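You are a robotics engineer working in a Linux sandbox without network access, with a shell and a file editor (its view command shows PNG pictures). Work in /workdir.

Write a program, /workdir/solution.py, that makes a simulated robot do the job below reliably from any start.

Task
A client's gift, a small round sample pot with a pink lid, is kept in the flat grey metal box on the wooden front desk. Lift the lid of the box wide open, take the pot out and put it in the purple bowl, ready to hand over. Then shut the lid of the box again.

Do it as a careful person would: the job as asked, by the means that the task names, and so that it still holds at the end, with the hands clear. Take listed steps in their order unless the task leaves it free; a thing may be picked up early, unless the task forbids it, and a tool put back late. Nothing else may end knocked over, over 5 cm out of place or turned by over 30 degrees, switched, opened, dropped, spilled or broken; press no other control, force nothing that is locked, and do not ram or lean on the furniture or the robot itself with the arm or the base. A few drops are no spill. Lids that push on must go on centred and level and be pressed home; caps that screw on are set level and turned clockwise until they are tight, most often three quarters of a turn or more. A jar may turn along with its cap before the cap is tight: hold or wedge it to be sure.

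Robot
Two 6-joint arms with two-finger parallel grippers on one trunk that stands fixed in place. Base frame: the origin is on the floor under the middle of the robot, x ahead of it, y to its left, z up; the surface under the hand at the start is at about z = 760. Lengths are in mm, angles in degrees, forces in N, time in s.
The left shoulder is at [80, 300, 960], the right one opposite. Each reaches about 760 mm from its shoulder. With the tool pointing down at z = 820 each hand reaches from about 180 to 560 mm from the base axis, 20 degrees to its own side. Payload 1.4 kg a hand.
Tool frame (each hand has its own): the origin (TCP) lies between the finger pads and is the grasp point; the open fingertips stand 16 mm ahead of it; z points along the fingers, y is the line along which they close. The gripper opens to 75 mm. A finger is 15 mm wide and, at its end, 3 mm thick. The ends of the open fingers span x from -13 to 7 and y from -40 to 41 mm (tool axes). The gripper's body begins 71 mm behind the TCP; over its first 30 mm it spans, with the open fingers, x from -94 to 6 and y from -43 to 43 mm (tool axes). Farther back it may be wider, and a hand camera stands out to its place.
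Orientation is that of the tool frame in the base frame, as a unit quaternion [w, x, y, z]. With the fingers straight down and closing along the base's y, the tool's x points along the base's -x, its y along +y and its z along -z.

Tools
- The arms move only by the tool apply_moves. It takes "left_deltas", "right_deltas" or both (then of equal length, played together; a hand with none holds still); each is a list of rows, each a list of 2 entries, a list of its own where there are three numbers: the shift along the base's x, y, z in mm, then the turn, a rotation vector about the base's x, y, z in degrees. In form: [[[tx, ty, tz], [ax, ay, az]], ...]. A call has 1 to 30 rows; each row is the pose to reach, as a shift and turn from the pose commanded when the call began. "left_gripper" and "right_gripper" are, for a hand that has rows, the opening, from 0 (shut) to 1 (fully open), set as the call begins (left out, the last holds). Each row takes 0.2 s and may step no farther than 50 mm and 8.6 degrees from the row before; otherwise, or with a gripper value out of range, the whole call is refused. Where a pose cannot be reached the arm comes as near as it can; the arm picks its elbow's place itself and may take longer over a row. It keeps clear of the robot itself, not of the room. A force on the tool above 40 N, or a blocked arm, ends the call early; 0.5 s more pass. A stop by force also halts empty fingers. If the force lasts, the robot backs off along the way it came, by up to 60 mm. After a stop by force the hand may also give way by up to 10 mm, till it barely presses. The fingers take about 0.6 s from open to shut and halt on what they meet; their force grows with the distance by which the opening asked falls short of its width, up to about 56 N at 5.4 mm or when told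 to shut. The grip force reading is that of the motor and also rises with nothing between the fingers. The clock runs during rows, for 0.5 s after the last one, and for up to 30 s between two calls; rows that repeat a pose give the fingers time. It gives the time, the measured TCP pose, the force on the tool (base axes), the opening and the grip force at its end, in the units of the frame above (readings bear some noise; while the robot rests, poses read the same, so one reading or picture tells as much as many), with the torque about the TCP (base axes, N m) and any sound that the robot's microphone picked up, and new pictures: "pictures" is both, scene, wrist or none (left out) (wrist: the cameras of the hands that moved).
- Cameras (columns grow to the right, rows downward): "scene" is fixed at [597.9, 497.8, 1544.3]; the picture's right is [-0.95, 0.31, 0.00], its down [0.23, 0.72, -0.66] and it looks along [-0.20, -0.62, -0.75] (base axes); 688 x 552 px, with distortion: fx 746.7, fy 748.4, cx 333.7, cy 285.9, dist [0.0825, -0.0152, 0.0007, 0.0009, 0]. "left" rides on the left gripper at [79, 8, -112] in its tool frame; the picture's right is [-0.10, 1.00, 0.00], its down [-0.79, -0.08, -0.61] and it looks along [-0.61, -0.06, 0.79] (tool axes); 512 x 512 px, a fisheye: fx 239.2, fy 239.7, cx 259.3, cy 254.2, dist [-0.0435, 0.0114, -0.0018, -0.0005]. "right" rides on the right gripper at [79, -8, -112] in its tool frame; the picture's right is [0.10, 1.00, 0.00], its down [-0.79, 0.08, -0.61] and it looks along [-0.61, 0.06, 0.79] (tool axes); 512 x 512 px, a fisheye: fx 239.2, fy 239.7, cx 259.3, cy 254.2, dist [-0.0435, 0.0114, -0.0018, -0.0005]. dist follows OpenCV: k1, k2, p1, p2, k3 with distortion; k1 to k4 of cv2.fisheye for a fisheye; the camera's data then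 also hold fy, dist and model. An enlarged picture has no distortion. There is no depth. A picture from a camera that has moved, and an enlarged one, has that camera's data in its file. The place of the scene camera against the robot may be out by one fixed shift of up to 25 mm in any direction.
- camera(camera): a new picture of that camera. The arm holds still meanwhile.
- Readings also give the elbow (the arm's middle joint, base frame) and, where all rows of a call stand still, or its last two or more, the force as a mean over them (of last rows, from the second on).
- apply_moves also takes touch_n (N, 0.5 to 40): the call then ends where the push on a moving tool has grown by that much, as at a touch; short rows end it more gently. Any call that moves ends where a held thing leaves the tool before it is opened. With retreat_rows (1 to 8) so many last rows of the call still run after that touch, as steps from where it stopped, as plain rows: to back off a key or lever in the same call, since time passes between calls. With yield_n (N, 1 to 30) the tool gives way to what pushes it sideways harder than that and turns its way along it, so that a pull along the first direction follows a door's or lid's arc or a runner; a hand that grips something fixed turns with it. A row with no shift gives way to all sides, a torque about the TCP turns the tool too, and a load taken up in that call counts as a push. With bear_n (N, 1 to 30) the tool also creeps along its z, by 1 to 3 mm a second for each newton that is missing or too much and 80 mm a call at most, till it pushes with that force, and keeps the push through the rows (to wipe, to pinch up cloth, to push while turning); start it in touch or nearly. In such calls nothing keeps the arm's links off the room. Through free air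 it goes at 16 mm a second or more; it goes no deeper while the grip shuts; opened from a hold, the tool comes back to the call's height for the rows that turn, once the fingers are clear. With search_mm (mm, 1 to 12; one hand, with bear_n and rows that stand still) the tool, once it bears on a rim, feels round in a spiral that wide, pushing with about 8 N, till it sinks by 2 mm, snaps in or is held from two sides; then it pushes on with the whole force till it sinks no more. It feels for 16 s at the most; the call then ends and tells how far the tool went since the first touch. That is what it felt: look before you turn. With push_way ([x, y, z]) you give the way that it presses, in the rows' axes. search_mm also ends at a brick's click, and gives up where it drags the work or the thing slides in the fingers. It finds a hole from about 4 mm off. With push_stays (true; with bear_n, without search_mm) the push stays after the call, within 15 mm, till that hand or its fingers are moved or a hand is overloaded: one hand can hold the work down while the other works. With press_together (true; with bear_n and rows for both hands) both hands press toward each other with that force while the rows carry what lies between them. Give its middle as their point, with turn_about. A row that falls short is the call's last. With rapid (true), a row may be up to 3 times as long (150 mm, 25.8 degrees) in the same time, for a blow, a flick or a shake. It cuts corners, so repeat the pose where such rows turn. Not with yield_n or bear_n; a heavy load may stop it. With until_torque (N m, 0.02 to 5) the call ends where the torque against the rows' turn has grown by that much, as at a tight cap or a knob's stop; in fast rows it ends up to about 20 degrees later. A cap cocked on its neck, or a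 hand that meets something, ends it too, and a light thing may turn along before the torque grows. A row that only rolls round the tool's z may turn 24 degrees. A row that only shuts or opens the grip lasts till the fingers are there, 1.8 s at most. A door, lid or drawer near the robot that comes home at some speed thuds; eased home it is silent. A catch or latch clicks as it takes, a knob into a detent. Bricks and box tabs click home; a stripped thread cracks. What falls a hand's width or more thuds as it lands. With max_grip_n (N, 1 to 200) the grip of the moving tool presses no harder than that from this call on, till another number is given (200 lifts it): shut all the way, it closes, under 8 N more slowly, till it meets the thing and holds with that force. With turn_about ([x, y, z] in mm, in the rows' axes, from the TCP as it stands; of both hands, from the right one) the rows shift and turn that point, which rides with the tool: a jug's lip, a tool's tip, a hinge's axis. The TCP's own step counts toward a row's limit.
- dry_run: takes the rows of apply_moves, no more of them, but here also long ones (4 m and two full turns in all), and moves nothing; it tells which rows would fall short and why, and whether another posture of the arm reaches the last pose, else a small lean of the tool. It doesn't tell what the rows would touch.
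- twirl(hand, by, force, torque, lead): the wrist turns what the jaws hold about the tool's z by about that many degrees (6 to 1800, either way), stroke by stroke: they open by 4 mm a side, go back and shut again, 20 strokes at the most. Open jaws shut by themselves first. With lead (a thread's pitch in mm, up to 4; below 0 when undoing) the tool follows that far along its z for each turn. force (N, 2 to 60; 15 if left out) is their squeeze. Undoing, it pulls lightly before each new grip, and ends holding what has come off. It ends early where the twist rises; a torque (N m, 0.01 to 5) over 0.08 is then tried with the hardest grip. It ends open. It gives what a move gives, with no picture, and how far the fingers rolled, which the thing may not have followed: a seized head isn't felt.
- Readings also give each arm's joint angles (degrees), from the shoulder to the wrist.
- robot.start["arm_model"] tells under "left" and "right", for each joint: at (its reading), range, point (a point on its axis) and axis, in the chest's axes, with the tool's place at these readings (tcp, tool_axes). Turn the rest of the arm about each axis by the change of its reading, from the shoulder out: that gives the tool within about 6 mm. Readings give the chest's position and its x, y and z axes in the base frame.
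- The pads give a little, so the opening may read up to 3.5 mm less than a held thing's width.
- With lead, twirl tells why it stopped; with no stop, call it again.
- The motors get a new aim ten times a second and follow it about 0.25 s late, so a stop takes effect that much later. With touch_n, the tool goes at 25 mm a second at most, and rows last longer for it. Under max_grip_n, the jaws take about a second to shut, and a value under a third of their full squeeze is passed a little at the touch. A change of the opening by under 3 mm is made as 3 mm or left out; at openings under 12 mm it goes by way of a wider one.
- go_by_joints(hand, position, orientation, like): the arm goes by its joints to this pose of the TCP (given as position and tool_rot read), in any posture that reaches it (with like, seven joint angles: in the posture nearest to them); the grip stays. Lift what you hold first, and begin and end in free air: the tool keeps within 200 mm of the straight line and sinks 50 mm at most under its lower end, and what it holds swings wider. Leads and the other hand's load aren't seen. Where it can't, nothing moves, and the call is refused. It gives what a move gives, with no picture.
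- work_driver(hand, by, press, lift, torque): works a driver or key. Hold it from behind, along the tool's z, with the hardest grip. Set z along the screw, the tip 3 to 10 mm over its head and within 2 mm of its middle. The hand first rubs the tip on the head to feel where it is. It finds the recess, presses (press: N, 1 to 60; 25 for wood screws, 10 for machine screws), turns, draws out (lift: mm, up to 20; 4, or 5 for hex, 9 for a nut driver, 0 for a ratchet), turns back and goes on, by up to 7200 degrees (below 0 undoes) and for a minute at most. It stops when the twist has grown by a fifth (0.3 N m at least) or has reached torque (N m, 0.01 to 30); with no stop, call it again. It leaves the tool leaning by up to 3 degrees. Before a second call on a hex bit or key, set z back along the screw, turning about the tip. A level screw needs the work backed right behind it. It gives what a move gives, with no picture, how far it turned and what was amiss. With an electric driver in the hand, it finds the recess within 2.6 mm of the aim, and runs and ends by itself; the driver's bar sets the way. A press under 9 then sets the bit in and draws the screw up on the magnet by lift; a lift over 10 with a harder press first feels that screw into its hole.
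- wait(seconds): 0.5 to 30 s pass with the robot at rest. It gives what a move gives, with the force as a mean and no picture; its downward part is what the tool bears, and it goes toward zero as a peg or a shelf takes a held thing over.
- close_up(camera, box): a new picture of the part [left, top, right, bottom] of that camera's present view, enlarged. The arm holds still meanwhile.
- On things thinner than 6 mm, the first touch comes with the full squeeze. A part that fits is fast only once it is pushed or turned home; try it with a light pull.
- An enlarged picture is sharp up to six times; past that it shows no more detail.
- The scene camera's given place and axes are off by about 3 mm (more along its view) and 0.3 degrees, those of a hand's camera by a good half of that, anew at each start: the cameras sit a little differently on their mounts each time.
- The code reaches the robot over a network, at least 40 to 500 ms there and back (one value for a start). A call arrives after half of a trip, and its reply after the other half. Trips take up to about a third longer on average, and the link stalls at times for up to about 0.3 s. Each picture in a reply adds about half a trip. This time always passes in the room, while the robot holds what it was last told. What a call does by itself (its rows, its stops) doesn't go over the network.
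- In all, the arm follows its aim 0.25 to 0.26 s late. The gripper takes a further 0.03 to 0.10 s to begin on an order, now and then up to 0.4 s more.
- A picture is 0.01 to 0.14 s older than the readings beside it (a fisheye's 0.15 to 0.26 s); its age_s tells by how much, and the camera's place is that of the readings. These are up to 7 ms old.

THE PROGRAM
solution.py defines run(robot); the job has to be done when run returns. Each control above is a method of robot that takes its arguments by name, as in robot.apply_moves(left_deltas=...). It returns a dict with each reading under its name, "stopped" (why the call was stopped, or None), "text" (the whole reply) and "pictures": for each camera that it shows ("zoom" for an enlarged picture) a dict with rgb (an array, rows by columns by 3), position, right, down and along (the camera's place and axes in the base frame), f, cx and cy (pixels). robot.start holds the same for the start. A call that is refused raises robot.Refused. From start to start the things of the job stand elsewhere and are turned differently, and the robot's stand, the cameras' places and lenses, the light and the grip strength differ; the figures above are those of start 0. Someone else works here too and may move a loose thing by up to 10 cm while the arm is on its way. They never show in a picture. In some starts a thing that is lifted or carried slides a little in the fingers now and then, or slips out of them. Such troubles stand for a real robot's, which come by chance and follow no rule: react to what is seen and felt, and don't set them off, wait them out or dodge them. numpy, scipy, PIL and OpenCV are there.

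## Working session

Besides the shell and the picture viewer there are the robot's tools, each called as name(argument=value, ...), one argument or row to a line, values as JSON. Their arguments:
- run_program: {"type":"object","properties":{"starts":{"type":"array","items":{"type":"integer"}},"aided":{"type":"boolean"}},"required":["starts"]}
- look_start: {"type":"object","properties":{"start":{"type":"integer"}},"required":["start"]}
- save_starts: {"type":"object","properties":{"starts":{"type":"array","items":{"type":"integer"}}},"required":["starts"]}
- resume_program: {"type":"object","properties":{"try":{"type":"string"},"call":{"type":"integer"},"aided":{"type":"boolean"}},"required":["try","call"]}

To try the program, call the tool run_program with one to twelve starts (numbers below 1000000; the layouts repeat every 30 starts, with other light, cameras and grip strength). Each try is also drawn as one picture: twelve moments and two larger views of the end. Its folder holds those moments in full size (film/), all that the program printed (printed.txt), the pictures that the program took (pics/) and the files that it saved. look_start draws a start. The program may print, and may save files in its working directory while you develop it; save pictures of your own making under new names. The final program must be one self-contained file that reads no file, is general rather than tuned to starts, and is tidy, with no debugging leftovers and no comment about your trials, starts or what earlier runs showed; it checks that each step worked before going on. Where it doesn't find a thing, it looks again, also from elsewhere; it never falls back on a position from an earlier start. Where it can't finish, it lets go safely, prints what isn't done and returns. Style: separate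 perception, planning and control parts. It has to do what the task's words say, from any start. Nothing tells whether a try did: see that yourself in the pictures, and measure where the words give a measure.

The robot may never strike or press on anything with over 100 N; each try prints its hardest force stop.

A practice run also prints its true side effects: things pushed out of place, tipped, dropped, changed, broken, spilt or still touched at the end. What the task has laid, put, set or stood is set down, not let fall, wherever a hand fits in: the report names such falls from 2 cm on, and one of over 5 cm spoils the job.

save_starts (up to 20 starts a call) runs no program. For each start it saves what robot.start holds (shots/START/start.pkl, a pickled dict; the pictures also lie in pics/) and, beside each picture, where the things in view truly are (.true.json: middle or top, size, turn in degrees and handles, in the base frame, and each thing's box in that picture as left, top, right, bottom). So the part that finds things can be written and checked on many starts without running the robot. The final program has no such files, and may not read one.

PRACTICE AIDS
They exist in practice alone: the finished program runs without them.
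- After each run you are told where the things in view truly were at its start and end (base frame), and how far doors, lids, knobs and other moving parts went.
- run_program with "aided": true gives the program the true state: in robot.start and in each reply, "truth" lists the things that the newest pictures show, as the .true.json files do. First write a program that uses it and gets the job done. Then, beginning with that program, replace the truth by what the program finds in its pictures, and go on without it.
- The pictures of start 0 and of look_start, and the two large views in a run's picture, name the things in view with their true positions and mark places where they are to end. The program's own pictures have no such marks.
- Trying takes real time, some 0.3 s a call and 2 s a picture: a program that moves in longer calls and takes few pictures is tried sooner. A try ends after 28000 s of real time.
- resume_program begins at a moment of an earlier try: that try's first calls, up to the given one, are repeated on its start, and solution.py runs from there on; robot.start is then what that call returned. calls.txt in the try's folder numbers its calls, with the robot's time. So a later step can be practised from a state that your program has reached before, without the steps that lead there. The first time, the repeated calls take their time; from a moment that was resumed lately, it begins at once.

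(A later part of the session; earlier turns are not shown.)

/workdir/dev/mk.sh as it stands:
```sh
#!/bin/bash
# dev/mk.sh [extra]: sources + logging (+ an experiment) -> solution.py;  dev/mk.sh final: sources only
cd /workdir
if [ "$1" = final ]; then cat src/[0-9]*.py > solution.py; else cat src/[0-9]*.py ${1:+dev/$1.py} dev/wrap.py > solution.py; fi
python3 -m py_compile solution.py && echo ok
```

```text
truly, at the start (base frame, mm): cash box lid middle [578.0, 171.0, 836.0], turned to -0.0 degrees (shut 0.0, open 105.0); mask bowl middle [589.0, -41.0, 788.0], turned -160.0 degrees; gift card middle [470.0, -260.0, 760.0], turned -100.0 degrees; body tape measure middle [466.0, 400.0, 768.0], turned -180.0 degrees; tube of hand cream middle [570.0, 400.0, 825.0], turned -100.0 degrees; cash box middle [580.0, 171.0, 786.0], turned -90.0 degrees; card reader middle [584.0, 138.0, 804.0], turned 180.0 degrees; receipt printer feed button middle [699.0, -275.0, 891.0], slid to -0.0 (shut 0.0, open 2.0); front desk right top drawer middle [540.0, -400.0, 621.0], slid to 0.0 (shut 0.0, open 343.0); dust cloth middle [512.0, 598.0, 763.0], its own corners [[422.0, 710.0, 763.0], [399.0, 514.0, 764.0], [596.0, 490.0, 764.0], [619.0, 686.0, 764.0]], 100% lying open; aroma diffuser power switch middle [675.0, -496.0, 786.0], turned to -7.0 degrees (shut -7.0, open 7.0); receipt printer middle [770.0, -230.0, 824.0], turned -90.0 degrees; front desk left top drawer middle [540.0, 540.0, 621.0], slid to 0.0 (shut 0.0, open 343.0); aroma diffuser lid middle [753.0, -470.0, 879.0], turned to -0.0 degrees (shut 0.0, open 100.0); aroma diffuser middle [746.0, -470.0, 815.0], turned -90.0 degrees; receipt printer paper lid middle [795.0, -230.0, 879.0], turned to -0.0 degrees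 (shut 0.0, open 95.0)
truly, at the end (base frame, mm): cash box lid middle [579.0, 174.0, 836.0], turned to -0.0 degrees (shut 0.0, open 105.0); sample pot of cream middle [517.0, -57.0, 773.0], turned 164.0 degrees; mask bowl middle [520.0, -54.0, 788.0], turned -159.0 degrees; gift card middle [470.0, -260.0, 760.0], turned -100.0 degrees; body tape measure middle [466.0, 400.0, 768.0], turned -180.0 degrees; tube of hand cream middle [570.0, 400.0, 825.0], turned -100.0 degrees; cash box middle [581.0, 174.0, 786.0], turned -90.0 degrees; card reader middle [584.0, 142.0, 799.0], turned 179.0 degrees; dust cloth middle [512.0, 598.0, 763.0], its own corners [[422.0, 710.0, 763.0], [399.0, 514.0, 764.0], [596.0, 490.0, 764.0], [619.0, 686.0, 764.0]], 100% lying open; aroma diffuser power switch middle [675.0, -496.0, 786.0], turned to -7.0 degrees (shut -7.0, open 7.0); front desk right top drawer middle [540.0, -400.0, 621.0], slid to 0.0 (shut 0.0, open 343.0); aroma diffuser lid middle [753.0, -470.0, 879.0], turned to -0.0 degrees (shut 0.0, open 100.0); receipt printer middle [770.0, -230.0, 824.0], turned -90.0 degrees; receipt printer paper lid middle [795.0, -230.0, 879.0], turned to -0.0 degrees (shut 0.0, open 95.0); aroma diffuser middle [746.0, -470.0, 815.0], turned -90.0 degrees
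truly, parts that move: cash box lid turns from 0 (shut) to 105 (open) degrees: -0 at the start, -0 to 105 on the way, -0 at the end; receipt printer feed button slides from 0 (shut) to 2 (open) mm: -0 at the start, -0 to -0 on the way, -0 at the end; front desk right top drawer slides from 0 (shut) to 343 (open) mm: 0 at the start, 0 to 0 on the way, 0 at the end; aroma diffuser power switch turns from -7 (shut) to 7 (open) degrees: -7 at the start, -7 to -7 on the way, -7 at the end; front desk left top drawer slides from 0 (shut) to 343 (open) mm: 0 at the start, 0 to 0 on the way, 0 at the end; aroma diffuser lid turns from 0 (shut) to 100 (open) degrees: -0 at the start, -0 to -0 on the way, -0 at the end; receipt printer paper lid turns from 0 (shut) to 95 (open) degrees: -0 at the start, -0 to -0 on the way, -0 at the end; card reader enter key slides from 0 (shut) to 2 (open) mm: -0 at the start, -0 to -0 on the way, -0 at the end
Trouble: the fingertip missed the ledge
Trouble: the fingertip missed the ledge
Trouble: the pot doesn't show under the fingers

start 84: the program ran to its end; ended at 282 s after 190 calls; force stops 0; side effects: none; picture: runs/041_start84/film.png
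truly, at the start (base frame, mm): cash box lid middle [578.0, 71.0, 836.0], turned to -0.0 degrees (shut 0.0, open 105.0); mask bowl middle [482.0, -161.0, 788.0], turned -118.0 degrees; body tape measure middle [466.0, 300.0, 768.0], turned -180.0 degrees; gift card middle [470.0, -360.0, 760.0], turned -100.0 degrees; tube of hand cream middle [570.0, 300.0, 825.0], turned -100.0 degrees; dust cloth middle [512.0, 498.0, 763.0], its own corners [[422.0, 610.0, 763.0], [399.0, 414.0, 764.0], [596.0, 390.0, 764.0], [619.0, 586.0, 764.0]], 100% lying open; receipt printer feed button middle [699.0, -375.0, 891.0], slid to -0.0 (shut 0.0, open 2.0); cash box middle [580.0, 71.0, 786.0], turned -90.0 degrees; front desk left top drawer middle [540.0, 440.0, 621.0], slid to 0.0 (shut 0.0, open 343.0); front desk right top drawer middle [540.0, -500.0, 621.0], slid to 0.0 (shut 0.0, open 343.0); receipt printer middle [770.0, -330.0, 824.0], turned -90.0 degrees; receipt printer paper lid middle [795.0, -330.0, 879.0], turned to -0.0 degrees (shut 0.0, open 95.0); aroma diffuser power switch middle [675.0, -596.0, 786.0], turned to -7.0 degrees (shut -7.0, open 7.0); tissue box middle [820.0, 270.0, 796.0], turned -88.0 degrees; aroma diffuser lid middle [753.0, -570.0, 879.0], turned to -0.0 degrees (shut 0.0, open 100.0); aroma diffuser middle [746.0, -570.0, 815.0], turned -90.0 degrees
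truly, at the end (base frame, mm): cash box lid middle [579.0, 75.0, 836.0], turned to -0.0 degrees (shut 0.0, open 105.0); sample pot of cream middle [479.0, -162.0, 773.0], turned 157.0 degrees; mask bowl middle [482.0, -161.0, 788.0], turned -118.0 degrees; body tape measure middle [466.0, 300.0, 768.0], turned -180.0 degrees; gift card middle [470.0, -360.0, 760.0], turned -100.0 degrees; tube of hand cream middle [570.0, 300.0, 825.0], turned -100.0 degrees; dust cloth middle [512.0, 498.0, 763.0], its own corners [[422.0, 610.0, 763.0], [399.0, 414.0, 764.0], [596.0, 390.0, 764.0], [619.0, 586.0, 764.0]], 100% lying open; receipt printer feed button middle [699.0, -375.0, 891.0], slid to -0.0 (shut 0.0, open 2.0); cash box middle [581.0, 74.0, 786.0], turned -91.0 degrees; front desk left top drawer middle [540.0, 440.0, 621.0], slid to 0.0 (shut 0.0, open 343.0); receipt printer middle [770.0, -330.0, 824.0], turned -90.0 degrees; receipt printer paper lid middle [795.0, -330.0, 879.0], turned to -0.0 degrees (shut 0.0, open 95.0)
truly, parts that move: cash box lid turns from 0 (shut) to 105 (open) degrees: -0 at the start, -0 to 105 on the way, -0 at the end; receipt printer feed button slides from 0 (shut) to 2 (open) mm: -0 at the start, -0 to -0 on the way, -0 at the end; front desk left top drawer slides from 0 (shut) to 343 (open) mm: 0 at the start, 0 to 0 on the way, 0 at the end; front desk right top drawer slides from 0 (shut) to 343 (open) mm: 0 at the start, 0 to 0 on the way, 0 at the end; receipt printer paper lid turns from 0 (shut) to 95 (open) degrees: -0 at the start, -0 to -0 on the way, -0 at the end; aroma diffuser power switch turns from -7 (shut) to 7 (open) degrees: -7 at the start, -7 to -7 on the way, -7 at the end; aroma diffuser lid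 turns from 0 (shut) to 100 (open) degrees: -0 at the start, -0 to -0 on the way, -0 at the end; card reader enter key slides from 0 (shut) to 2 (open) mm: -0 at the start, -0 to -0 on the way, -0 at the end

start 85: the program ran to its end; ended at 243 s after 184 calls; force stops 0; side effects: none; picture: runs/041_start85/film.png
truly, at the start (base frame, mm): cash box lid middle [528.0, 171.0, 836.0], turned to -0.0 degrees (shut 0.0, open 105.0); mask bowl middle [545.0, -185.0, 788.0], turned 107.0 degrees; gift card middle [420.0, -260.0, 760.0], turned -100.0 degrees; body tape measure middle [416.0, 400.0, 768.0], turned -180.0 degrees; tube of hand cream middle [520.0, 400.0, 825.0], turned -100.0 degrees; cash box middle [530.0, 171.0, 786.0], turned -90.0 degrees; card reader middle [534.0, 138.0, 804.0], turned 180.0 degrees; receipt printer feed button middle [649.0, -275.0, 891.0], slid to -0.0 (shut 0.0, open 2.0); front desk right top drawer middle [490.0, -400.0, 621.0], slid to 0.0 (shut 0.0, open 343.0); aroma diffuser power switch middle [625.0, -496.0, 786.0], turned to -7.0 degrees (shut -7.0, open 7.0); dust cloth middle [462.0, 598.0, 763.0], its own corners [[372.0, 710.0, 763.0], [349.0, 514.0, 764.0], [546.0, 490.0, 764.0], [569.0, 686.0, 764.0]], 100% lying open; receipt printer middle [720.0, -230.0, 824.0], turned -90.0 degrees; aroma diffuser lid middle [703.0, -470.0, 879.0], turned to -0.0 degrees (shut 0.0, open 100.0); aroma diffuser middle [696.0, -470.0, 815.0], turned -90.0 degrees; receipt printer paper lid middle [745.0, -230.0, 879.0], turned to -0.0 degrees (shut 0.0, open 95.0); tissue box middle [770.0, 370.0, 796.0], turned -88.0 degrees
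truly, at the end (base frame, mm): cash box lid middle [529.0, 174.0, 836.0], turned to -0.0 degrees (shut 0.0, open 105.0); sample pot of cream middle [541.0, -185.0, 773.0], turned 154.0 degrees; mask bowl middle [545.0, -185.0, 788.0], turned 107.0 degrees; tube of hand cream middle [520.0, 400.0, 825.0], turned -100.0 degrees; body tape measure middle [416.0, 400.0, 768.0], turned -180.0 degrees; gift card middle [420.0, -260.0, 760.0], turned -100.0 degrees; cash box middle [531.0, 174.0, 786.0], turned -91.0 degrees; dust cloth middle [462.0, 598.0, 763.0], its own corners [[372.0, 710.0, 763.0], [349.0, 514.0, 764.0], [546.0, 490.0, 764.0], [569.0, 686.0, 764.0]], 100% lying open; aroma diffuser power switch middle [625.0, -496.0, 786.0], turned to -7.0 degrees (shut -7.0, open 7.0); aroma diffuser lid middle [703.0, -470.0, 879.0], turned to -0.0 degrees (shut 0.0, open 100.0); receipt printer paper lid middle [745.0, -230.0, 879.0], turned to -0.0 degrees (shut 0.0, open 95.0); receipt printer middle [720.0, -230.0, 824.0], turned -90.0 degrees; jar of sugar scrub middle [748.0, 317.0, 1185.0], turned -74.0 degrees; jar of night cream middle [746.0, 398.0, 1185.0], turned -75.0 degrees; front desk right top drawer middle [490.0, -400.0, 621.0], slid to 0.0 (shut 0.0, open 343.0); jar of sugar scrub middle [747.0, 236.0, 1185.0], turned -78.0 degrees
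truly, parts that move: cash box lid turns from 0 (shut) to 105 (open) degrees: -0 at the start, -0 to 105 on the way, -0 at the end; receipt printer feed button slides from 0 (shut) to 2 (open) mm: -0 at the start, -0 to -0 on the way, -0 at the end; front desk right top drawer slides from 0 (shut) to 343 (open) mm: 0 at the start, 0 to 0 on the way, 0 at the end; aroma diffuser power switch turns from -7 (shut) to 7 (open) degrees: -7 at the start, -7 to -7 on the way, -7 at the end; aroma diffuser lid turns from 0 (shut) to 100 (open) degrees: -0 at the start, -0 to -0 on the way, -0 at the end; receipt printer paper lid turns from 0 (shut) to 95 (open) degrees: -0 at the start, -0 to -0 on the way, -0 at the end; front desk right second drawer slides from 0 (shut) to 343 (open) mm: 0 at the start, 0 to 0 on the way, 0 at the end; front desk left top drawer slides from 0 (shut) to 343 (open) mm: 0 at the start, 0 to 0 on the way, 0 at the end

start 86: the program ran to its end; ended at 365 s after 230 calls; force stops 0; side effects: none; picture: runs/041_start86/film.png
truly, at the start (base frame, mm): cash box lid middle [578.0, 171.0, 836.0], turned to -0.0 degrees (shut 0.0, open 105.0); mask bowl middle [505.0, -93.0, 788.0], turned -76.0 degrees; gift card middle [470.0, -260.0, 760.0], turned -100.0 degrees; body tape measure middle [466.0, 400.0, 768.0], turned -180.0 degrees; tube of hand cream middle [570.0, 400.0, 825.0], turned -100.0 degrees; cash box middle [580.0, 171.0, 786.0], turned -90.0 degrees; card reader middle [584.0, 138.0, 804.0], turned 180.0 degrees; receipt printer feed button middle [699.0, -275.0, 891.0], slid to -0.0 (shut 0.0, open 2.0); front desk right top drawer middle [540.0, -400.0, 621.0], slid to 0.0 (shut 0.0, open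 343.0); dust cloth middle [512.0, 598.0, 763.0], its own corners [[422.0, 710.0, 763.0], [399.0, 514.0, 764.0], [596.0, 490.0, 764.0], [619.0, 686.0, 764.0]], 100% lying open; aroma diffuser power switch middle [675.0, -496.0, 786.0], turned to -7.0 degrees (shut -7.0, open 7.0); receipt printer middle [770.0, -230.0, 824.0], turned -90.0 degrees; front desk left top drawer middle [540.0, 540.0, 621.0], slid to 0.0 (shut 0.0, open 343.0); aroma diffuser lid middle [753.0, -470.0, 879.0], turned to -0.0 degrees (shut 0.0, open 100.0); aroma diffuser middle [746.0, -470.0, 815.0], turned -90.0 degrees; receipt printer paper lid middle [795.0, -230.0, 879.0], turned to -0.0 degrees (shut 0.0, open 95.0)
truly, at the end (base frame, mm): cash box lid middle [578.0, 174.0, 836.0], turned to -0.0 degrees (shut 0.0, open 105.0); sample pot of cream middle [493.0, -99.0, 773.0], turned 162.0 degrees; mask bowl middle [505.0, -93.0, 788.0], turned -76.0 degrees; body tape measure middle [466.0, 400.0, 768.0], turned -180.0 degrees; gift card middle [470.0, -260.0, 760.0], turned -100.0 degrees; tube of hand cream middle [570.0, 400.0, 825.0], turned -100.0 degrees; cash box middle [580.0, 174.0, 786.0], turned -91.0 degrees; receipt printer feed button middle [699.0, -275.0, 891.0], slid to -0.0 (shut 0.0, open 2.0); dust cloth middle [512.0, 598.0, 763.0], its own corners [[422.0, 710.0, 763.0], [399.0, 514.0, 764.0], [596.0, 490.0, 764.0], [619.0, 686.0, 764.0]], 100% lying open; aroma diffuser power switch middle [675.0, -496.0, 786.0], turned to -7.0 degrees (shut -7.0, open 7.0); front desk right top drawer middle [540.0, -400.0, 621.0], slid to 0.0 (shut 0.0, open 343.0); aroma diffuser lid middle [753.0, -470.0, 879.0], turned to -0.0 degrees (shut 0.0, open 100.0); jar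 of sugar scrub middle [798.0, 317.0, 1185.0], turned -74.0 degrees; receipt printer middle [770.0, -230.0, 824.0], turned -90.0 degrees
truly, parts that move: cash box lid turns from 0 (shut) to 105 (open) degrees: -0 at the start, -0 to 105 on the way, -0 at the end; receipt printer feed button slides from 0 (shut) to 2 (open) mm: -0 at the start, -0 to -0 on the way, -0 at the end; front desk right top drawer slides from 0 (shut) to 343 (open) mm: 0 at the start, 0 to 0 on the way, 0 at the end; aroma diffuser power switch turns from -7 (shut) to 7 (open) degrees: -7 at the start, -7 to -7 on the way, -7 at the end; front desk left top drawer slides from 0 (shut) to 343 (open) mm: 0 at the start, 0 to 0 on the way, 0 at the end; aroma diffuser lid turns from 0 (shut) to 100 (open) degrees: -0 at the start, -0 to -0 on the way, -0 at the end; receipt printer paper lid turns from 0 (shut) to 95 (open) degrees: -0 at the start, -0 to -0 on the way, -0 at the end; card reader five key slides from 0 (shut) to 2 (open) mm: -0 at the start, -0 to -0 on the way, -0 at the end
Trouble: the pot doesn't show under the fingers

start 87: the program ran to its end; ended at 233 s after 180 calls; force stops 0; side effects: none; picture: runs/041_start87/film.png
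truly, at the start (base frame, mm): cash box lid middle [528.0, 71.0, 836.0], turned to -0.0 degrees (shut 0.0, open 105.0); mask bowl middle [487.0, -200.0, 788.0], turned -156.0 degrees; body tape measure middle [416.0, 300.0, 768.0], turned -180.0 degrees; gift card middle [420.0, -360.0, 760.0], turned -100.0 degrees; tube of hand cream middle [520.0, 300.0, 825.0], turned -100.0 degrees; dust cloth middle [462.0, 498.0, 763.0], its own corners [[372.0, 610.0, 763.0], [349.0, 414.0, 764.0], [546.0, 390.0, 764.0], [569.0, 586.0, 764.0]], 100% lying open; receipt printer feed button middle [649.0, -375.0, 891.0], slid to -0.0 (shut 0.0, open 2.0); cash box middle [530.0, 71.0, 786.0], turned -90.0 degrees; card reader middle [534.0, 38.0, 804.0], turned 180.0 degrees; receipt printer middle [720.0, -330.0, 824.0], turned -90.0 degrees; front desk right top drawer middle [490.0, -500.0, 621.0], slid to 0.0 (shut 0.0, open 343.0); receipt printer paper lid middle [745.0, -330.0, 879.0], turned to -0.0 degrees (shut 0.0, open 95.0); tissue box middle [770.0, 270.0, 796.0], turned -88.0 degrees; aroma diffuser power switch middle [625.0, -596.0, 786.0], turned to -7.0 degrees (shut -7.0, open 7.0); aroma diffuser lid middle [703.0, -570.0, 879.0], turned to -0.0 degrees (shut 0.0, open 100.0); aroma diffuser middle [696.0, -570.0, 815.0], turned -90.0 degrees
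truly, at the end (base frame, mm): cash box lid middle [528.0, 74.0, 836.0], turned to -0.0 degrees (shut 0.0, open 105.0); sample pot of cream middle [483.0, -201.0, 773.0], turned 144.0 degrees; mask bowl middle [487.0, -200.0, 788.0], turned -156.0 degrees; tube of hand cream middle [520.0, 300.0, 825.0], turned -100.0 degrees; body tape measure middle [416.0, 300.0, 768.0], turned -180.0 degrees; gift card middle [420.0, -360.0, 760.0], turned -100.0 degrees; dust cloth middle [462.0, 498.0, 763.0], its own corners [[372.0, 610.0, 763.0], [349.0, 414.0, 764.0], [546.0, 390.0, 764.0], [569.0, 586.0, 764.0]], 100% lying open; receipt printer feed button middle [649.0, -375.0, 891.0], slid to -0.0 (shut 0.0, open 2.0); cash box middle [530.0, 74.0, 786.0], turned -91.0 degrees; receipt printer paper lid middle [745.0, -330.0, 879.0], turned to -0.0 degrees (shut 0.0, open 95.0); receipt printer middle [720.0, -330.0, 824.0], turned -90.0 degrees; card reader middle [533.0, 42.0, 799.0], turned 178.0 degrees; jar of night cream middle [746.0, 298.0, 1185.0], turned -75.0 degrees; jar of night cream middle [747.0, 378.0, 1185.0], turned -83.0 degrees; front desk left top drawer middle [490.0, 440.0, 621.0], slid to 0.0 (shut 0.0, open 343.0); lid of the jar of night cream middle [746.0, 298.0, 1208.0], turned -75.0 degrees
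truly, parts that move: cash box lid turns from 0 (shut) to 105 (open) degrees: -0 at the start, -0 to 105 on the way, -0 at the end; receipt printer feed button slides from 0 (shut) to 2 (open) mm: -0 at the start, -0 to -0 on the way, -0 at the end; front desk right top drawer slides from 0 (shut) to 343 (open) mm: 0 at the start, 0 to 0 on the way, 0 at the end; receipt printer paper lid turns from 0 (shut) to 95 (open) degrees: -0 at the start, -0 to -0 on the way, -0 at the end; aroma diffuser power switch turns from -7 (shut) to 7 (open) degrees: -7 at the start, -7 to -7 on the way, -7 at the end; aroma diffuser lid turns from 0 (shut) to 100 (open) degrees: -0 at the start, -0 to -0 on the way, -0 at the end; front desk left top drawer slides from 0 (shut) to 343 (open) mm: 0 at the start, 0 to 0 on the way, 0 at the end; card reader five key slides from 0 (shut) to 2 (open) mm: -0 at the start, -0 to -0 on the way, -0 at the end

start 88: the program ran to its end; ended at 289 s after 187 calls; force stops 0; side effects: none; picture: runs/041_start88/film.png
truly, at the start (base frame, mm): cash box lid middle [528.0, 71.0, 836.0], turned to -0.0 degrees (shut 0.0, open 105.0); mask bowl middle [522.0, -187.0, 788.0], turned 137.0 degrees; body tape measure middle [416.0, 300.0, 768.0], turned -180.0 degrees; gift card middle [420.0, -360.0, 760.0], turned -100.0 degrees; tube of hand cream middle [520.0, 300.0, 825.0], turned -100.0 degrees; dust cloth middle [462.0, 498.0, 763.0], its own corners [[372.0, 610.0, 763.0], [349.0, 414.0, 764.0], [546.0, 390.0, 764.0], [569.0, 586.0, 764.0]], 100% lying open; receipt printer feed button middle [649.0, -375.0, 891.0], slid to -0.0 (shut 0.0, open 2.0); cash box middle [530.0, 71.0, 786.0], turned -90.0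 degrees; front desk left top drawer middle [490.0, 440.0, 621.0], slid to 0.0 (shut 0.0, open 343.0); card reader middle [534.0, 38.0, 804.0], turned 180.0 degrees; receipt printer middle [720.0, -330.0, 824.0], turned -90.0 degrees; front desk right top drawer middle [490.0, -500.0, 621.0], slid to 0.0 (shut 0.0, open 343.0); receipt printer paper lid middle [745.0, -330.0, 879.0], turned to -0.0 degrees (shut 0.0, open 95.0); aroma diffuser power switch middle [625.0, -596.0, 786.0], turned to -7.0 degrees (shut -7.0, open 7.0); tissue box middle [770.0, 270.0, 796.0], turned -88.0 degrees; aroma diffuser lid middle [703.0, -570.0, 879.0], turned to -0.0 degrees (shut 0.0, open 100.0)
truly, at the end (base frame, mm): cash box lid middle [528.0, 74.0, 836.0], turned to -0.0 degrees (shut 0.0, open 105.0); sample pot of cream middle [523.0, -191.0, 773.0], turned 150.0 degrees; mask bowl middle [522.0, -187.0, 788.0], turned 137.0 degrees; tube of hand cream middle [520.0, 300.0, 825.0], turned -100.0 degrees; body tape measure middle [416.0, 300.0, 768.0], turned -180.0 degrees; gift card middle [420.0, -360.0, 760.0], turned -100.0 degrees; receipt printer feed button middle [649.0, -375.0, 891.0], slid to -0.0 (shut 0.0, open 2.0); dust cloth middle [462.0, 498.0, 763.0], its own corners [[372.0, 610.0, 763.0], [349.0, 414.0, 764.0], [546.0, 390.0, 764.0], [569.0, 586.0, 764.0]], 100% lying open; receipt printer paper lid middle [745.0, -330.0, 879.0], turned to -0.0 degrees (shut 0.0, open 95.0); cash box middle [530.0, 74.0, 786.0], turned -91.0 degrees; receipt printer middle [720.0, -330.0, 824.0], turned -90.0 degrees; tube of sun cream middle [732.0, -256.0, 1225.0], turned -92.0 degrees; front desk left top drawer middle [490.0, 440.0, 621.0], slid to 0.0 (shut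 0.0, open 343.0); jar of night cream middle [746.0, 298.0, 1185.0], turned -75.0 degrees; jar of night cream middle [747.0, 378.0, 1185.0], turned -83.0 degrees; tube of foot balm middle [733.0, -389.0, 1225.0], turned -85.0 degrees
truly, parts that move: cash box lid turns from 0 (shut) to 105 (open) degrees: -0 at the start, -0 to 105 on the way, -0 at the end; receipt printer feed button slides from 0 (shut) to 2 (open) mm: -0 at the start, -0 to -0 on the way, -0 at the end; front desk left top drawer slides from 0 (shut) to 343 (open) mm: 0 at the start, 0 to 0 on the way, 0 at the end; front desk right top drawer slides from 0 (shut) to 343 (open) mm: 0 at the start, 0 to 0 on the way, 0 at the end; receipt printer paper lid turns from 0 (shut) to 95 (open) degrees: -0 at the start, -0 to -0 on the way, -0 at the end; aroma diffuser power switch turns from -7 (shut) to 7 (open) degrees: -7 at the start, -7 to -7 on the way, -7 at the end; aroma diffuser lid turns from 0 (shut) to 100 (open) degrees: -0 at the start, -0 to -0 on the way, -0 at the end; card reader five key slides from 0 (shut) to 2 (open) mm: -0 at the start, -0 to -0 on the way, -0 at the end

start 89: the program ran to its end; ended at 251 s after 187 calls; force stops 0; side effects: none; picture: runs/041_start89/film.png
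truly, at the start (base frame, mm): cash box lid middle [528.0, 121.0, 836.0], turned to -0.0 degrees (shut 0.0, open 105.0); mask bowl middle [481.0, -153.0, 788.0], turned -64.0 degrees; gift card middle [420.0, -310.0, 760.0], turned -100.0 degrees; body tape measure middle [416.0, 350.0, 768.0], turned -180.0 degrees; tube of hand cream middle [520.0, 350.0, 825.0], turned -100.0 degrees; receipt printer feed button middle [649.0, -325.0, 891.0], slid to -0.0 (shut 0.0, open 2.0); cash box middle [530.0, 121.0, 786.0], turned -90.0 degrees; card reader middle [534.0, 88.0, 804.0], turned 180.0 degrees; dust cloth middle [462.0, 548.0, 763.0], its own corners [[372.0, 660.0, 763.0], [349.0, 464.0, 764.0], [546.0, 440.0, 764.0], [569.0, 636.0, 764.0]], 100% lying open; front desk right top drawer middle [490.0, -450.0, 621.0], slid to 0.0 (shut 0.0, open 343.0); receipt printer middle [720.0, -280.0, 824.0], turned -90.0 degrees; front desk left top drawer middle [490.0, 490.0, 621.0], slid to 0.0 (shut 0.0, open 343.0); aroma diffuser power switch middle [625.0, -546.0, 786.0], turned to -7.0 degrees (shut -7.0, open 7.0); receipt printer paper lid middle [745.0, -280.0, 879.0], turned to -0.0 degrees (shut 0.0, open 95.0); aroma diffuser lid middle [703.0, -520.0, 879.0], turned to -0.0 degrees (shut 0.0, open 100.0); aroma diffuser middle [696.0, -520.0, 815.0], turned -90.0 degrees
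truly, at the end (base frame, mm): cash box lid middle [528.0, 125.0, 836.0], turned to -0.0 degrees (shut 0.0, open 105.0); sample pot of cream middle [475.0, -155.0, 773.0], turned 135.0 degrees; mask bowl middle [481.0, -153.0, 788.0], turned -64.0 degrees; body tape measure middle [416.0, 350.0, 768.0], turned -180.0 degrees; tube of hand cream middle [520.0, 350.0, 825.0], turned -100.0 degrees; gift card middle [420.0, -310.0, 760.0], turned -100.0 degrees; receipt printer feed button middle [649.0, -325.0, 891.0], slid to -0.0 (shut 0.0, open 2.0); dust cloth middle [462.0, 548.0, 763.0], its own corners [[372.0, 660.0, 763.0], [349.0, 464.0, 764.0], [546.0, 440.0, 764.0], [569.0, 636.0, 764.0]], 100% lying open; cash box middle [530.0, 125.0, 786.0], turned -91.0 degrees; receipt printer paper lid middle [745.0, -280.0, 879.0], turned to -0.0 degrees (shut 0.0, open 95.0); receipt printer middle [720.0, -280.0, 824.0], turned -90.0 degrees; aroma diffuser power switch middle [625.0, -546.0, 786.0], turned to -7.0 degrees (shut -7.0, open 7.0); tube of foot balm middle [733.0, -339.0, 1225.0], turned -85.0 degrees; aroma diffuser lid middle [703.0, -520.0, 879.0], turned to -0.0 degrees (shut 0.0, open 100.0); jar of night cream middle [746.0, 348.0, 1185.0], turned -75.0 degrees; tube of sun cream middle [732.0, -206.0, 1225.0], turned -92.0 degrees
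truly, parts that move: cash box lid turns from 0 (shut) to 105 (open) degrees: -0 at the start, -0 to 105 on the way, -0 at the end; receipt printer feed button slides from 0 (shut) to 2 (open) mm: -0 at the start, -0 to -0 on the way, -0 at the end; front desk right top drawer slides from 0 (shut) to 343 (open) mm: 0 at the start, 0 to 0 on the way, 0 at the end; front desk left top drawer slides from 0 (shut) to 343 (open) mm: 0 at the start, 0 to 0 on the way, 0 at the end; aroma diffuser power switch turns from -7 (shut) to 7 (open) degrees: -7 at the start, -7 to -7 on the way, -7 at the end; receipt printer paper lid turns from 0 (shut) to 95 (open) degrees: -0 at the start, -0 to -0 on the way, -0 at the end; aroma diffuser lid turns from 0 (shut) to 100 (open) degrees: -0 at the start, -0 to -0 on the way, -0 at the end; card reader enter key slides from 0 (shut) to 2 (open) mm: -0 at the start, -0 to -0 on the way, -0 at the end

start 90: the program ran to its end; ended at 293 s after 193 calls; force stops 0; side effects: none; picture: runs/041_start90/film.png
truly, at the start (base frame, mm): cash box lid middle [578.0, 121.0, 836.0], turned to -0.0 degrees (shut 0.0, open 105.0); mask bowl middle [464.0, -100.0, 788.0], turned -77.0 degrees; gift card middle [470.0, -310.0, 760.0], turned -100.0 degrees; body tape measure middle [466.0, 350.0, 768.0], turned -180.0 degrees; tube of hand cream middle [570.0, 350.0, 825.0], turned -100.0 degrees; cash box middle [580.0, 121.0, 786.0], turned -90.0 degrees; receipt printer feed button middle [699.0, -325.0, 891.0], slid to -0.0 (shut 0.0, open 2.0); dust cloth middle [512.0, 548.0, 763.0], its own corners [[422.0, 660.0, 763.0], [399.0, 464.0, 764.0], [596.0, 440.0, 764.0], [619.0, 636.0, 764.0]], 100%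 lying open; card reader middle [584.0, 88.0, 804.0], turned 180.0 degrees; front desk right top drawer middle [540.0, -450.0, 621.0], slid to 0.0 (shut 0.0, open 343.0); front desk left top drawer middle [540.0, 490.0, 621.0], slid to 0.0 (shut 0.0, open 343.0); receipt printer middle [770.0, -280.0, 824.0], turned -90.0 degrees; aroma diffuser power switch middle [675.0, -546.0, 786.0], turned to -7.0 degrees (shut -7.0, open 7.0); receipt printer paper lid middle [795.0, -280.0, 879.0], turned to -0.0 degrees (shut 0.0, open 95.0); aroma diffuser lid middle [753.0, -520.0, 879.0], turned to -0.0 degrees (shut 0.0, open 100.0); aroma diffuser middle [746.0, -520.0, 815.0], turned -90.0 degrees
truly, at the end (base frame, mm): cash box lid middle [578.0, 123.0, 836.0], turned to -0.0 degrees (shut 0.0, open 105.0); sample pot of cream middle [458.0, -104.0, 773.0], turned 156.0 degrees; mask bowl middle [464.0, -100.0, 788.0], turned -77.0 degrees; body tape measure middle [466.0, 350.0, 768.0], turned -180.0 degrees; gift card middle [470.0, -310.0, 760.0], turned -100.0 degrees; tube of hand cream middle [570.0, 350.0, 825.0], turned -100.0 degrees; receipt printer feed button middle [699.0, -325.0, 891.0], slid to -0.0 (shut 0.0, open 2.0); dust cloth middle [512.0, 548.0, 763.0], its own corners [[422.0, 660.0, 763.0], [399.0, 464.0, 764.0], [596.0, 440.0, 764.0], [619.0, 636.0, 764.0]], 100% lying open; cash box middle [580.0, 123.0, 786.0], turned -90.0 degrees; receipt printer middle [770.0, -280.0, 824.0], turned -90.0 degrees; receipt printer paper lid middle [795.0, -280.0, 879.0], turned to -0.0 degrees (shut 0.0, open 95.0); front desk right top drawer middle [540.0, -450.0, 621.0], slid to 0.0 (shut 0.0, open 343.0); aroma diffuser power switch middle [675.0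, -546.0, 786.0], turned to -7.0 degrees (shut -7.0, open 7.0); front desk left top drawer middle [540.0, 490.0, 621.0], slid to 0.0 (shut 0.0, open 343.0)
truly, parts that move: cash box lid turns from 0 (shut) to 105 (open) degrees: -0 at the start, -0 to 105 on the way, -0 at the end; receipt printer feed button slides from 0 (shut) to 2 (open) mm: -0 at the start, -0 to -0 on the way, -0 at the end; front desk right top drawer slides from 0 (shut) to 343 (open) mm: 0 at the start, 0 to 0 on the way, 0 at the end; front desk left top drawer slides from 0 (shut) to 343 (open) mm: 0 at the start, 0 to 0 on the way, 0 at the end; aroma diffuser power switch turns from -7 (shut) to 7 (open) degrees: -7 at the start, -7 to -7 on the way, -7 at the end; receipt printer paper lid turns from 0 (shut) to 95 (open) degrees: -0 at the start, -0 to -0 on the way, -0 at the end; aroma diffuser lid turns from 0 (shut) to 100 (open) degrees: -0 at the start, -0 to -0 on the way, -0 at the end; card reader enter key slides from 0 (shut) to 2 (open) mm: -0 at the start, -0 to -0 on the way, -0 at the end

start 91: the program ran to its end; ended at 267 s after 178 calls; force stops 0; side effects: none; picture: runs/041_start91/film.png
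truly, at the start (base frame, mm): cash box lid middle [528.0, 121.0, 836.0], turned to -0.0 degrees (shut 0.0, open 105.0); mask bowl middle [447.0, -90.0, 788.0], turned 142.0 degrees; gift card middle [420.0, -310.0, 760.0], turned -100.0 degrees; body tape measure middle [416.0, 350.0, 768.0], turned -180.0 degrees; tube of hand cream middle [520.0, 350.0, 825.0], turned -100.0 degrees; cash box middle [530.0, 121.0, 786.0], turned -90.0 degrees; receipt printer feed button middle [649.0, -325.0, 891.0], slid to -0.0 (shut 0.0, open 2.0); card reader middle [534.0, 88.0, 804.0], turned 180.0 degrees; dust cloth middle [462.0, 548.0, 763.0], its own corners [[372.0, 660.0, 763.0], [349.0, 464.0, 764.0], [546.0, 440.0, 764.0], [569.0, 636.0, 764.0]], 100% lying open; front desk right top drawer middle [490.0, -450.0, 621.0], slid to 0.0 (shut 0.0, open 343.0); receipt printer middle [720.0, -280.0, 824.0], turned -90.0 degrees; front desk left top drawer middle [490.0, 490.0, 621.0], slid to 0.0 (shut 0.0, open 343.0); receipt printer paper lid middle [745.0, -280.0, 879.0], turned to -0.0 degrees (shut 0.0, open 95.0); aroma diffuser power switch middle [625.0, -546.0, 786.0], turned to -7.0 degrees (shut -7.0, open 7.0); aroma diffuser lid middle [703.0, -520.0, 879.0], turned to -0.0 degrees (shut 0.0, open 100.0); aroma diffuser middle [696.0, -520.0, 815.0], turned -90.0 degrees
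truly, at the end (base frame, mm): cash box lid middle [529.0, 122.0, 836.0], turned to -0.0 degrees (shut 0.0, open 105.0); sample pot of cream middle [443.0, -92.0, 773.0], turned 160.0 degrees; mask bowl middle [447.0, -90.0, 788.0], turned 142.0 degrees; body tape measure middle [416.0, 350.0, 768.0], turned -180.0 degrees; tube of hand cream middle [520.0, 350.0, 825.0], turned -100.0 degrees; gift card middle [420.0, -310.0, 760.0], turned -100.0 degrees; receipt printer feed button middle [649.0, -325.0, 891.0], slid to -0.0 (shut 0.0, open 2.0); dust cloth middle [462.0, 548.0, 763.0], its own corners [[372.0, 660.0, 763.0], [349.0, 464.0, 764.0], [546.0, 440.0, 764.0], [569.0, 636.0, 764.0]], 100% lying open; cash box middle [531.0, 122.0, 786.0], turned -90.0 degrees; receipt printer paper lid middle [745.0, -280.0, 879.0], turned to -0.0 degrees (shut 0.0, open 95.0); receipt printer middle [720.0, -280.0, 824.0], turned -90.0 degrees; jar of night cream middle [746.0, 348.0, 1185.0], turned -75.0 degrees; aroma diffuser power switch middle [625.0, -546.0, 786.0], turned to -7.0 degrees (shut -7.0, open 7.0); aroma diffuser lid middle [703.0, -520.0, 879.0], turned to -0.0 degrees (shut 0.0, open 100.0); tube of foot balm middle [733.0, -339.0, 1225.0], turned -85.0 degrees; jar of sugar scrub middle [748.0, 267.0, 1185.0], turned -74.0 degrees
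truly, parts that move: cash box lid turns from 0 (shut) to 105 (open) degrees: -0 at the start, -0 to 105 on the way, -0 at the end; receipt printer feed button slides from 0 (shut) to 2 (open) mm: -0 at the start, -0 to -0 on the way, -0 at the end; front desk right top drawer slides from 0 (shut) to 343 (open) mm: 0 at the start, 0 to 0 on the way, 0 at the end; front desk left top drawer slides from 0 (shut) to 343 (open) mm: 0 at the start, 0 to 0 on the way, 0 at the end; receipt printer paper lid turns from 0 (shut) to 95 (open) degrees: -0 at the start, -0 to -0 on the way, -0 at the end; aroma diffuser power switch turns from -7 (shut) to 7 (open) degrees: -7 at the start, -7 to -7 on the way, -7 at the end; aroma diffuser lid turns from 0 (shut) to 100 (open) degrees: -0 at the start, -0 to -0 on the way, -0 at the end; card reader five key slides from 0 (shut) to 2 (open) mm: -0 at the start, -0 to -0 on the way, -0 at the end
```

```bash
cd /workdir && dev/mk.sh && for r in 038_start23 038_start26; do echo == $r; grep "  bear\|brace_box\|follow_pot\|grip 0\|FAILED" runs/$r/dev.txt | cut -c1-84; done; ls runs/041_start83/pics runs/041_start86/pics | grep "zoom.png\|:" | tr '\n' ' '
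```

```text
ok
== 038_start23
       bear 3 [-120.6   50.5] left [-156.4   60.9  191.2] 75.1
       bear 6 [-120.6   49.9] left [-156.4   60.9  191.2] 75.1
  23 brace_box t=34 lid -0.0 piv [666.0, 171.0, 814.0] off [ 0.3 -3.8  0.4] bowl [58
       bear 6 [-120.1   49.8] left [-88.   -8.4  60.6] 9.5
       bear 6 [-120.2   49.9] left [-88.8 -11.   62. ] 9.5
       bear 6 [-120.2   50. ] left [-88.5 -10.9  62.7] 9.5
       bear 8 [-119.8   49.2] left [-87.5  -9.7  71.1] 8.8
       bear 5 [-119.9   50.5] left [-85.9  -9.6  87.2] 8.2
 107   follow_pot [0.5 0.4 0.5] [-1.3  2.4  9.6] share 0.84 cpu 0.5
 114   follow_pot [ 2.6 -1.   1. ] [-1.3  2.4  9.6] share 0.78 cpu 0.5
 121   grip 0 elbow 37 axes z [ 6.3  5.3 -5.7] tip-pot [1.6 0.6 5.4]
== 038_start26
       bear 3 [-118.8   52.5] left [-152.8   58.6  188.3] 75.0
       bear 6 [-118.9   51.9] left [-152.8   58.6  188.3] 75.0
  28 brace_box t=39 lid 0.0 piv [666.0, 171.0, 814.0] off [-4.4  0.3  0.4] bowl [505
       bear 6 [-118.6   50.8] left [-88.7  -8.4  59.1] 9.6
       bear 6 [-118.6   50.9] left [-89.4 -11.4  61.1] 9.6
       bear 6 [-118.6   50.9] left [-89.2 -10.9  61.7] 9.6
       bear 8 [-118.8   50.5] left [-88.8 -10.8  62.4] 9.6
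       bear 10 [-119.5   49.9] left [-88.7 -10.6  63.6] 9.6
       bear 5 [-119.4   50. ] left [-87.3 -10.6  83.8] 8.0
 114   follow_pot [-1.1 -3.2  1.3] [-1.1  2.4  9.6] share 0.81 cpu 0.5
 120   follow_pot [ 1.3 -5.   0.7] [-1.1  2.4  9.6] share 0.76 cpu 0.5
 130 pick FAILED Trouble('the fingers missed the pot') t=188 lid 105.0 piv [667.0, 1
 156   follow_pot [ 0.4 -1.5  0.7] [-1.1  2.4  9.6] share 0.82 cpu 0.5
 162   follow_pot [ 2.  -2.9 -0.2] [-1.1  2.4  9.6] share 0.81 cpu 0.5
 167   grip 0 elbow 45 axes z [ 6.5  5.7 -5. ] tip-pot [ 0.4 -1.5  5.9]
runs/041_start83/pics: 183_zoom.png 196_zoom.png 202_zoom.png 217_zoom.png 231_zoom.png 238_zoom.png 264_zoom.png runs/041_start86/pics: 135_zoom.png 150_zoom.png 157_zoom.png 173_zoom.png 186_zoom.png 193_zoom.png 218_zoom.png 
```

run_program(
  starts=[83,86],
  aided=true,
)

```text
start 83: the program ran to its end; ended at 251 s after 181 calls; force stops 0; side effects: none; picture: runs/042_start83/film.png
truly, at the start (base frame, mm): cash box lid middle [578.0, 171.0, 836.0], turned to -0.0 degrees (shut 0.0, open 105.0); mask bowl middle [589.0, -41.0, 788.0], turned -160.0 degrees; gift card middle [470.0, -260.0, 760.0], turned -100.0 degrees; body tape measure middle [466.0, 400.0, 768.0], turned -180.0 degrees; tube of hand cream middle [570.0, 400.0, 825.0], turned -100.0 degrees; cash box middle [580.0, 171.0, 786.0], turned -90.0 degrees; card reader middle [584.0, 138.0, 804.0], turned 180.0 degrees; receipt printer feed button middle [699.0, -275.0, 891.0], slid to -0.0 (shut 0.0, open 2.0); front desk right top drawer middle [540.0, -400.0, 621.0], slid to 0.0 (shut 0.0, open 343.0); dust cloth middle [512.0, 598.0, 763.0], its own corners [[422.0, 710.0, 763.0], [399.0, 514.0, 764.0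], [596.0, 490.0, 764.0], [619.0, 686.0, 764.0]], 100% lying open; aroma diffuser power switch middle [675.0, -496.0, 786.0], turned to -7.0 degrees (shut -7.0, open 7.0); receipt printer middle [770.0, -230.0, 824.0], turned -90.0 degrees; front desk left top drawer middle [540.0, 540.0, 621.0], slid to 0.0 (shut 0.0, open 343.0); aroma diffuser lid middle [753.0, -470.0, 879.0], turned to -0.0 degrees (shut 0.0, open 100.0); aroma diffuser middle [746.0, -470.0, 815.0], turned -90.0 degrees; receipt printer paper lid middle [795.0, -230.0, 879.0], turned to -0.0 degrees (shut 0.0, open 95.0)
truly, at the end (base frame, mm): cash box lid middle [578.0, 173.0, 836.0], turned to -0.0 degrees (shut 0.0, open 105.0); sample pot of cream middle [580.0, -43.0, 773.0], turned 147.0 degrees; mask bowl middle [589.0, -41.0, 788.0], turned -160.0 degrees; body tape measure middle [466.0, 400.0, 768.0], turned -180.0 degrees; gift card middle [470.0, -260.0, 760.0], turned -100.0 degrees; tube of hand cream middle [570.0, 400.0, 825.0], turned -100.0 degrees; cash box middle [581.0, 173.0, 786.0], turned -90.0 degrees; card reader middle [584.0, 141.0, 799.0], turned 179.0 degrees; dust cloth middle [512.0, 598.0, 763.0], its own corners [[422.0, 710.0, 763.0], [399.0, 514.0, 764.0], [596.0, 490.0, 764.0], [619.0, 686.0, 764.0]], 100% lying open; aroma diffuser power switch middle [675.0, -496.0, 786.0], turned to -7.0 degrees (shut -7.0, open 7.0); front desk right top drawer middle [540.0, -400.0, 621.0], slid to 0.0 (shut 0.0, open 343.0); aroma diffuser lid middle [753.0, -470.0, 879.0], turned to -0.0 degrees (shut 0.0, open 100.0); receipt printer middle [770.0, -230.0, 824.0], turned -90.0 degrees; receipt printer paper lid middle [795.0, -230.0, 879.0], turned to -0.0 degrees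 (shut 0.0, open 95.0)
truly, parts that move: cash box lid turns from 0 (shut) to 105 (open) degrees: -0 at the start, -0 to 105 on the way, -0 at the end; receipt printer feed button slides from 0 (shut) to 2 (open) mm: -0 at the start, -0 to -0 on the way, -0 at the end; front desk right top drawer slides from 0 (shut) to 343 (open) mm: 0 at the start, 0 to 0 on the way, 0 at the end; aroma diffuser power switch turns from -7 (shut) to 7 (open) degrees: -7 at the start, -7 to -7 on the way, -7 at the end; front desk left top drawer slides from 0 (shut) to 343 (open) mm: 0 at the start, 0 to 0 on the way, 0 at the end; aroma diffuser lid turns from 0 (shut) to 100 (open) degrees: -0 at the start, -0 to -0 on the way, -0 at the end; receipt printer paper lid turns from 0 (shut) to 95 (open) degrees: -0 at the start, -0 to -0 on the way, -0 at the end; card reader enter key slides from 0 (shut) to 2 (open) mm: -0 at the start, -0 to -0 on the way, -0 at the end

start 86: the program ran to its end; ended at 300 s after 194 calls; force stops 0; side effects: none; picture: runs/042_start86/film.png
truly, at the start (base frame, mm): cash box lid middle [578.0, 171.0, 836.0], turned to -0.0 degrees (shut 0.0, open 105.0); mask bowl middle [505.0, -93.0, 788.0], turned -76.0 degrees; gift card middle [470.0, -260.0, 760.0], turned -100.0 degrees; body tape measure middle [466.0, 400.0, 768.0], turned -180.0 degrees; tube of hand cream middle [570.0, 400.0, 825.0], turned -100.0 degrees; cash box middle [580.0, 171.0, 786.0], turned -90.0 degrees; card reader middle [584.0, 138.0, 804.0], turned 180.0 degrees; receipt printer feed button middle [699.0, -275.0, 891.0], slid to -0.0 (shut 0.0, open 2.0); front desk right top drawer middle [540.0, -400.0, 621.0], slid to 0.0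 (shut 0.0, open 343.0); dust cloth middle [512.0, 598.0, 763.0], its own corners [[422.0, 710.0, 763.0], [399.0, 514.0, 764.0], [596.0, 490.0, 764.0], [619.0, 686.0, 764.0]], 100% lying open; aroma diffuser power switch middle [675.0, -496.0, 786.0], turned to -7.0 degrees (shut -7.0, open 7.0); receipt printer middle [770.0, -230.0, 824.0], turned -90.0 degrees; front desk left top drawer middle [540.0, 540.0, 621.0], slid to 0.0 (shut 0.0, open 343.0); aroma diffuser lid middle [753.0, -470.0, 879.0], turned to -0.0 degrees (shut 0.0, open 100.0); aroma diffuser middle [746.0, -470.0, 815.0], turned -90.0 degrees; receipt printer paper lid middle [795.0, -230.0, 879.0], turned to -0.0 degrees (shut 0.0, open 95.0)
truly, at the end (base frame, mm): cash box lid middle [579.0, 174.0, 836.0], turned to -0.0 degrees (shut 0.0, open 105.0); sample pot of cream middle [493.0, -97.0, 773.0], turned 141.0 degrees; mask bowl middle [505.0, -94.0, 788.0], turned -77.0 degrees; body tape measure middle [466.0, 400.0, 768.0], turned -180.0 degrees; gift card middle [470.0, -260.0, 760.0], turned -100.0 degrees; tube of hand cream middle [570.0, 400.0, 825.0], turned -100.0 degrees; cash box middle [582.0, 174.0, 786.0], turned -91.0 degrees; receipt printer feed button middle [699.0, -275.0, 891.0], slid to -0.0 (shut 0.0, open 2.0); dust cloth middle [512.0, 598.0, 763.0], its own corners [[422.0, 710.0, 763.0], [399.0, 514.0, 764.0], [596.0, 490.0, 764.0], [619.0, 686.0, 764.0]], 100% lying open; aroma diffuser power switch middle [675.0, -496.0, 786.0], turned to -7.0 degrees (shut -7.0, open 7.0); front desk right top drawer middle [540.0, -400.0, 621.0], slid to 0.0 (shut 0.0, open 343.0); aroma diffuser lid middle [753.0, -470.0, 879.0], turned to -0.0 degrees (shut 0.0,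 open 100.0); receipt printer middle [770.0, -230.0, 824.0], turned -90.0 degrees; jar of sugar scrub middle [798.0, 317.0, 1185.0], turned -74.0 degrees; receipt printer paper lid middle [795.0, -230.0, 879.0], turned to -0.0 degrees (shut 0.0, open 95.0)
truly, parts that move: cash box lid turns from 0 (shut) to 105 (open) degrees: -0 at the start, -0 to 105 on the way, -0 at the end; receipt printer feed button slides from 0 (shut) to 2 (open) mm: -0 at the start, -0 to -0 on the way, -0 at the end; front desk right top drawer slides from 0 (shut) to 343 (open) mm: 0 at the start, 0 to 0 on the way, 0 at the end; aroma diffuser power switch turns from -7 (shut) to 7 (open) degrees: -7 at the start, -7 to -7 on the way, -7 at the end; front desk left top drawer slides from 0 (shut) to 343 (open) mm: 0 at the start, 0 to 0 on the way, 0 at the end; aroma diffuser lid turns from 0 (shut) to 100 (open) degrees: -0 at the start, -0 to -0 on the way, -0 at the end; receipt printer paper lid turns from 0 (shut) to 95 (open) degrees: -0 at the start, -0 to -0 on the way, -0 at the end; card reader five key slides from 0 (shut) to 2 (open) mm: -0 at the start, -0 to -0 on the way, -0 at the end
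```

```bash
cd /workdir && dev/mk.sh final && cmp solution.py old/final_037.py && echo SAME && wc -l solution.py && python3 -m py_compile solution.py && grep -n -i -E "open\(|pickle|truth|debug|start [0-9]|trial|imwrite|np\.save|json" solution.py | head -20
```

```text
ok
SAME
1562 solution.py
1193:            self.swing_open()
1276:    def swing_open(self):
```

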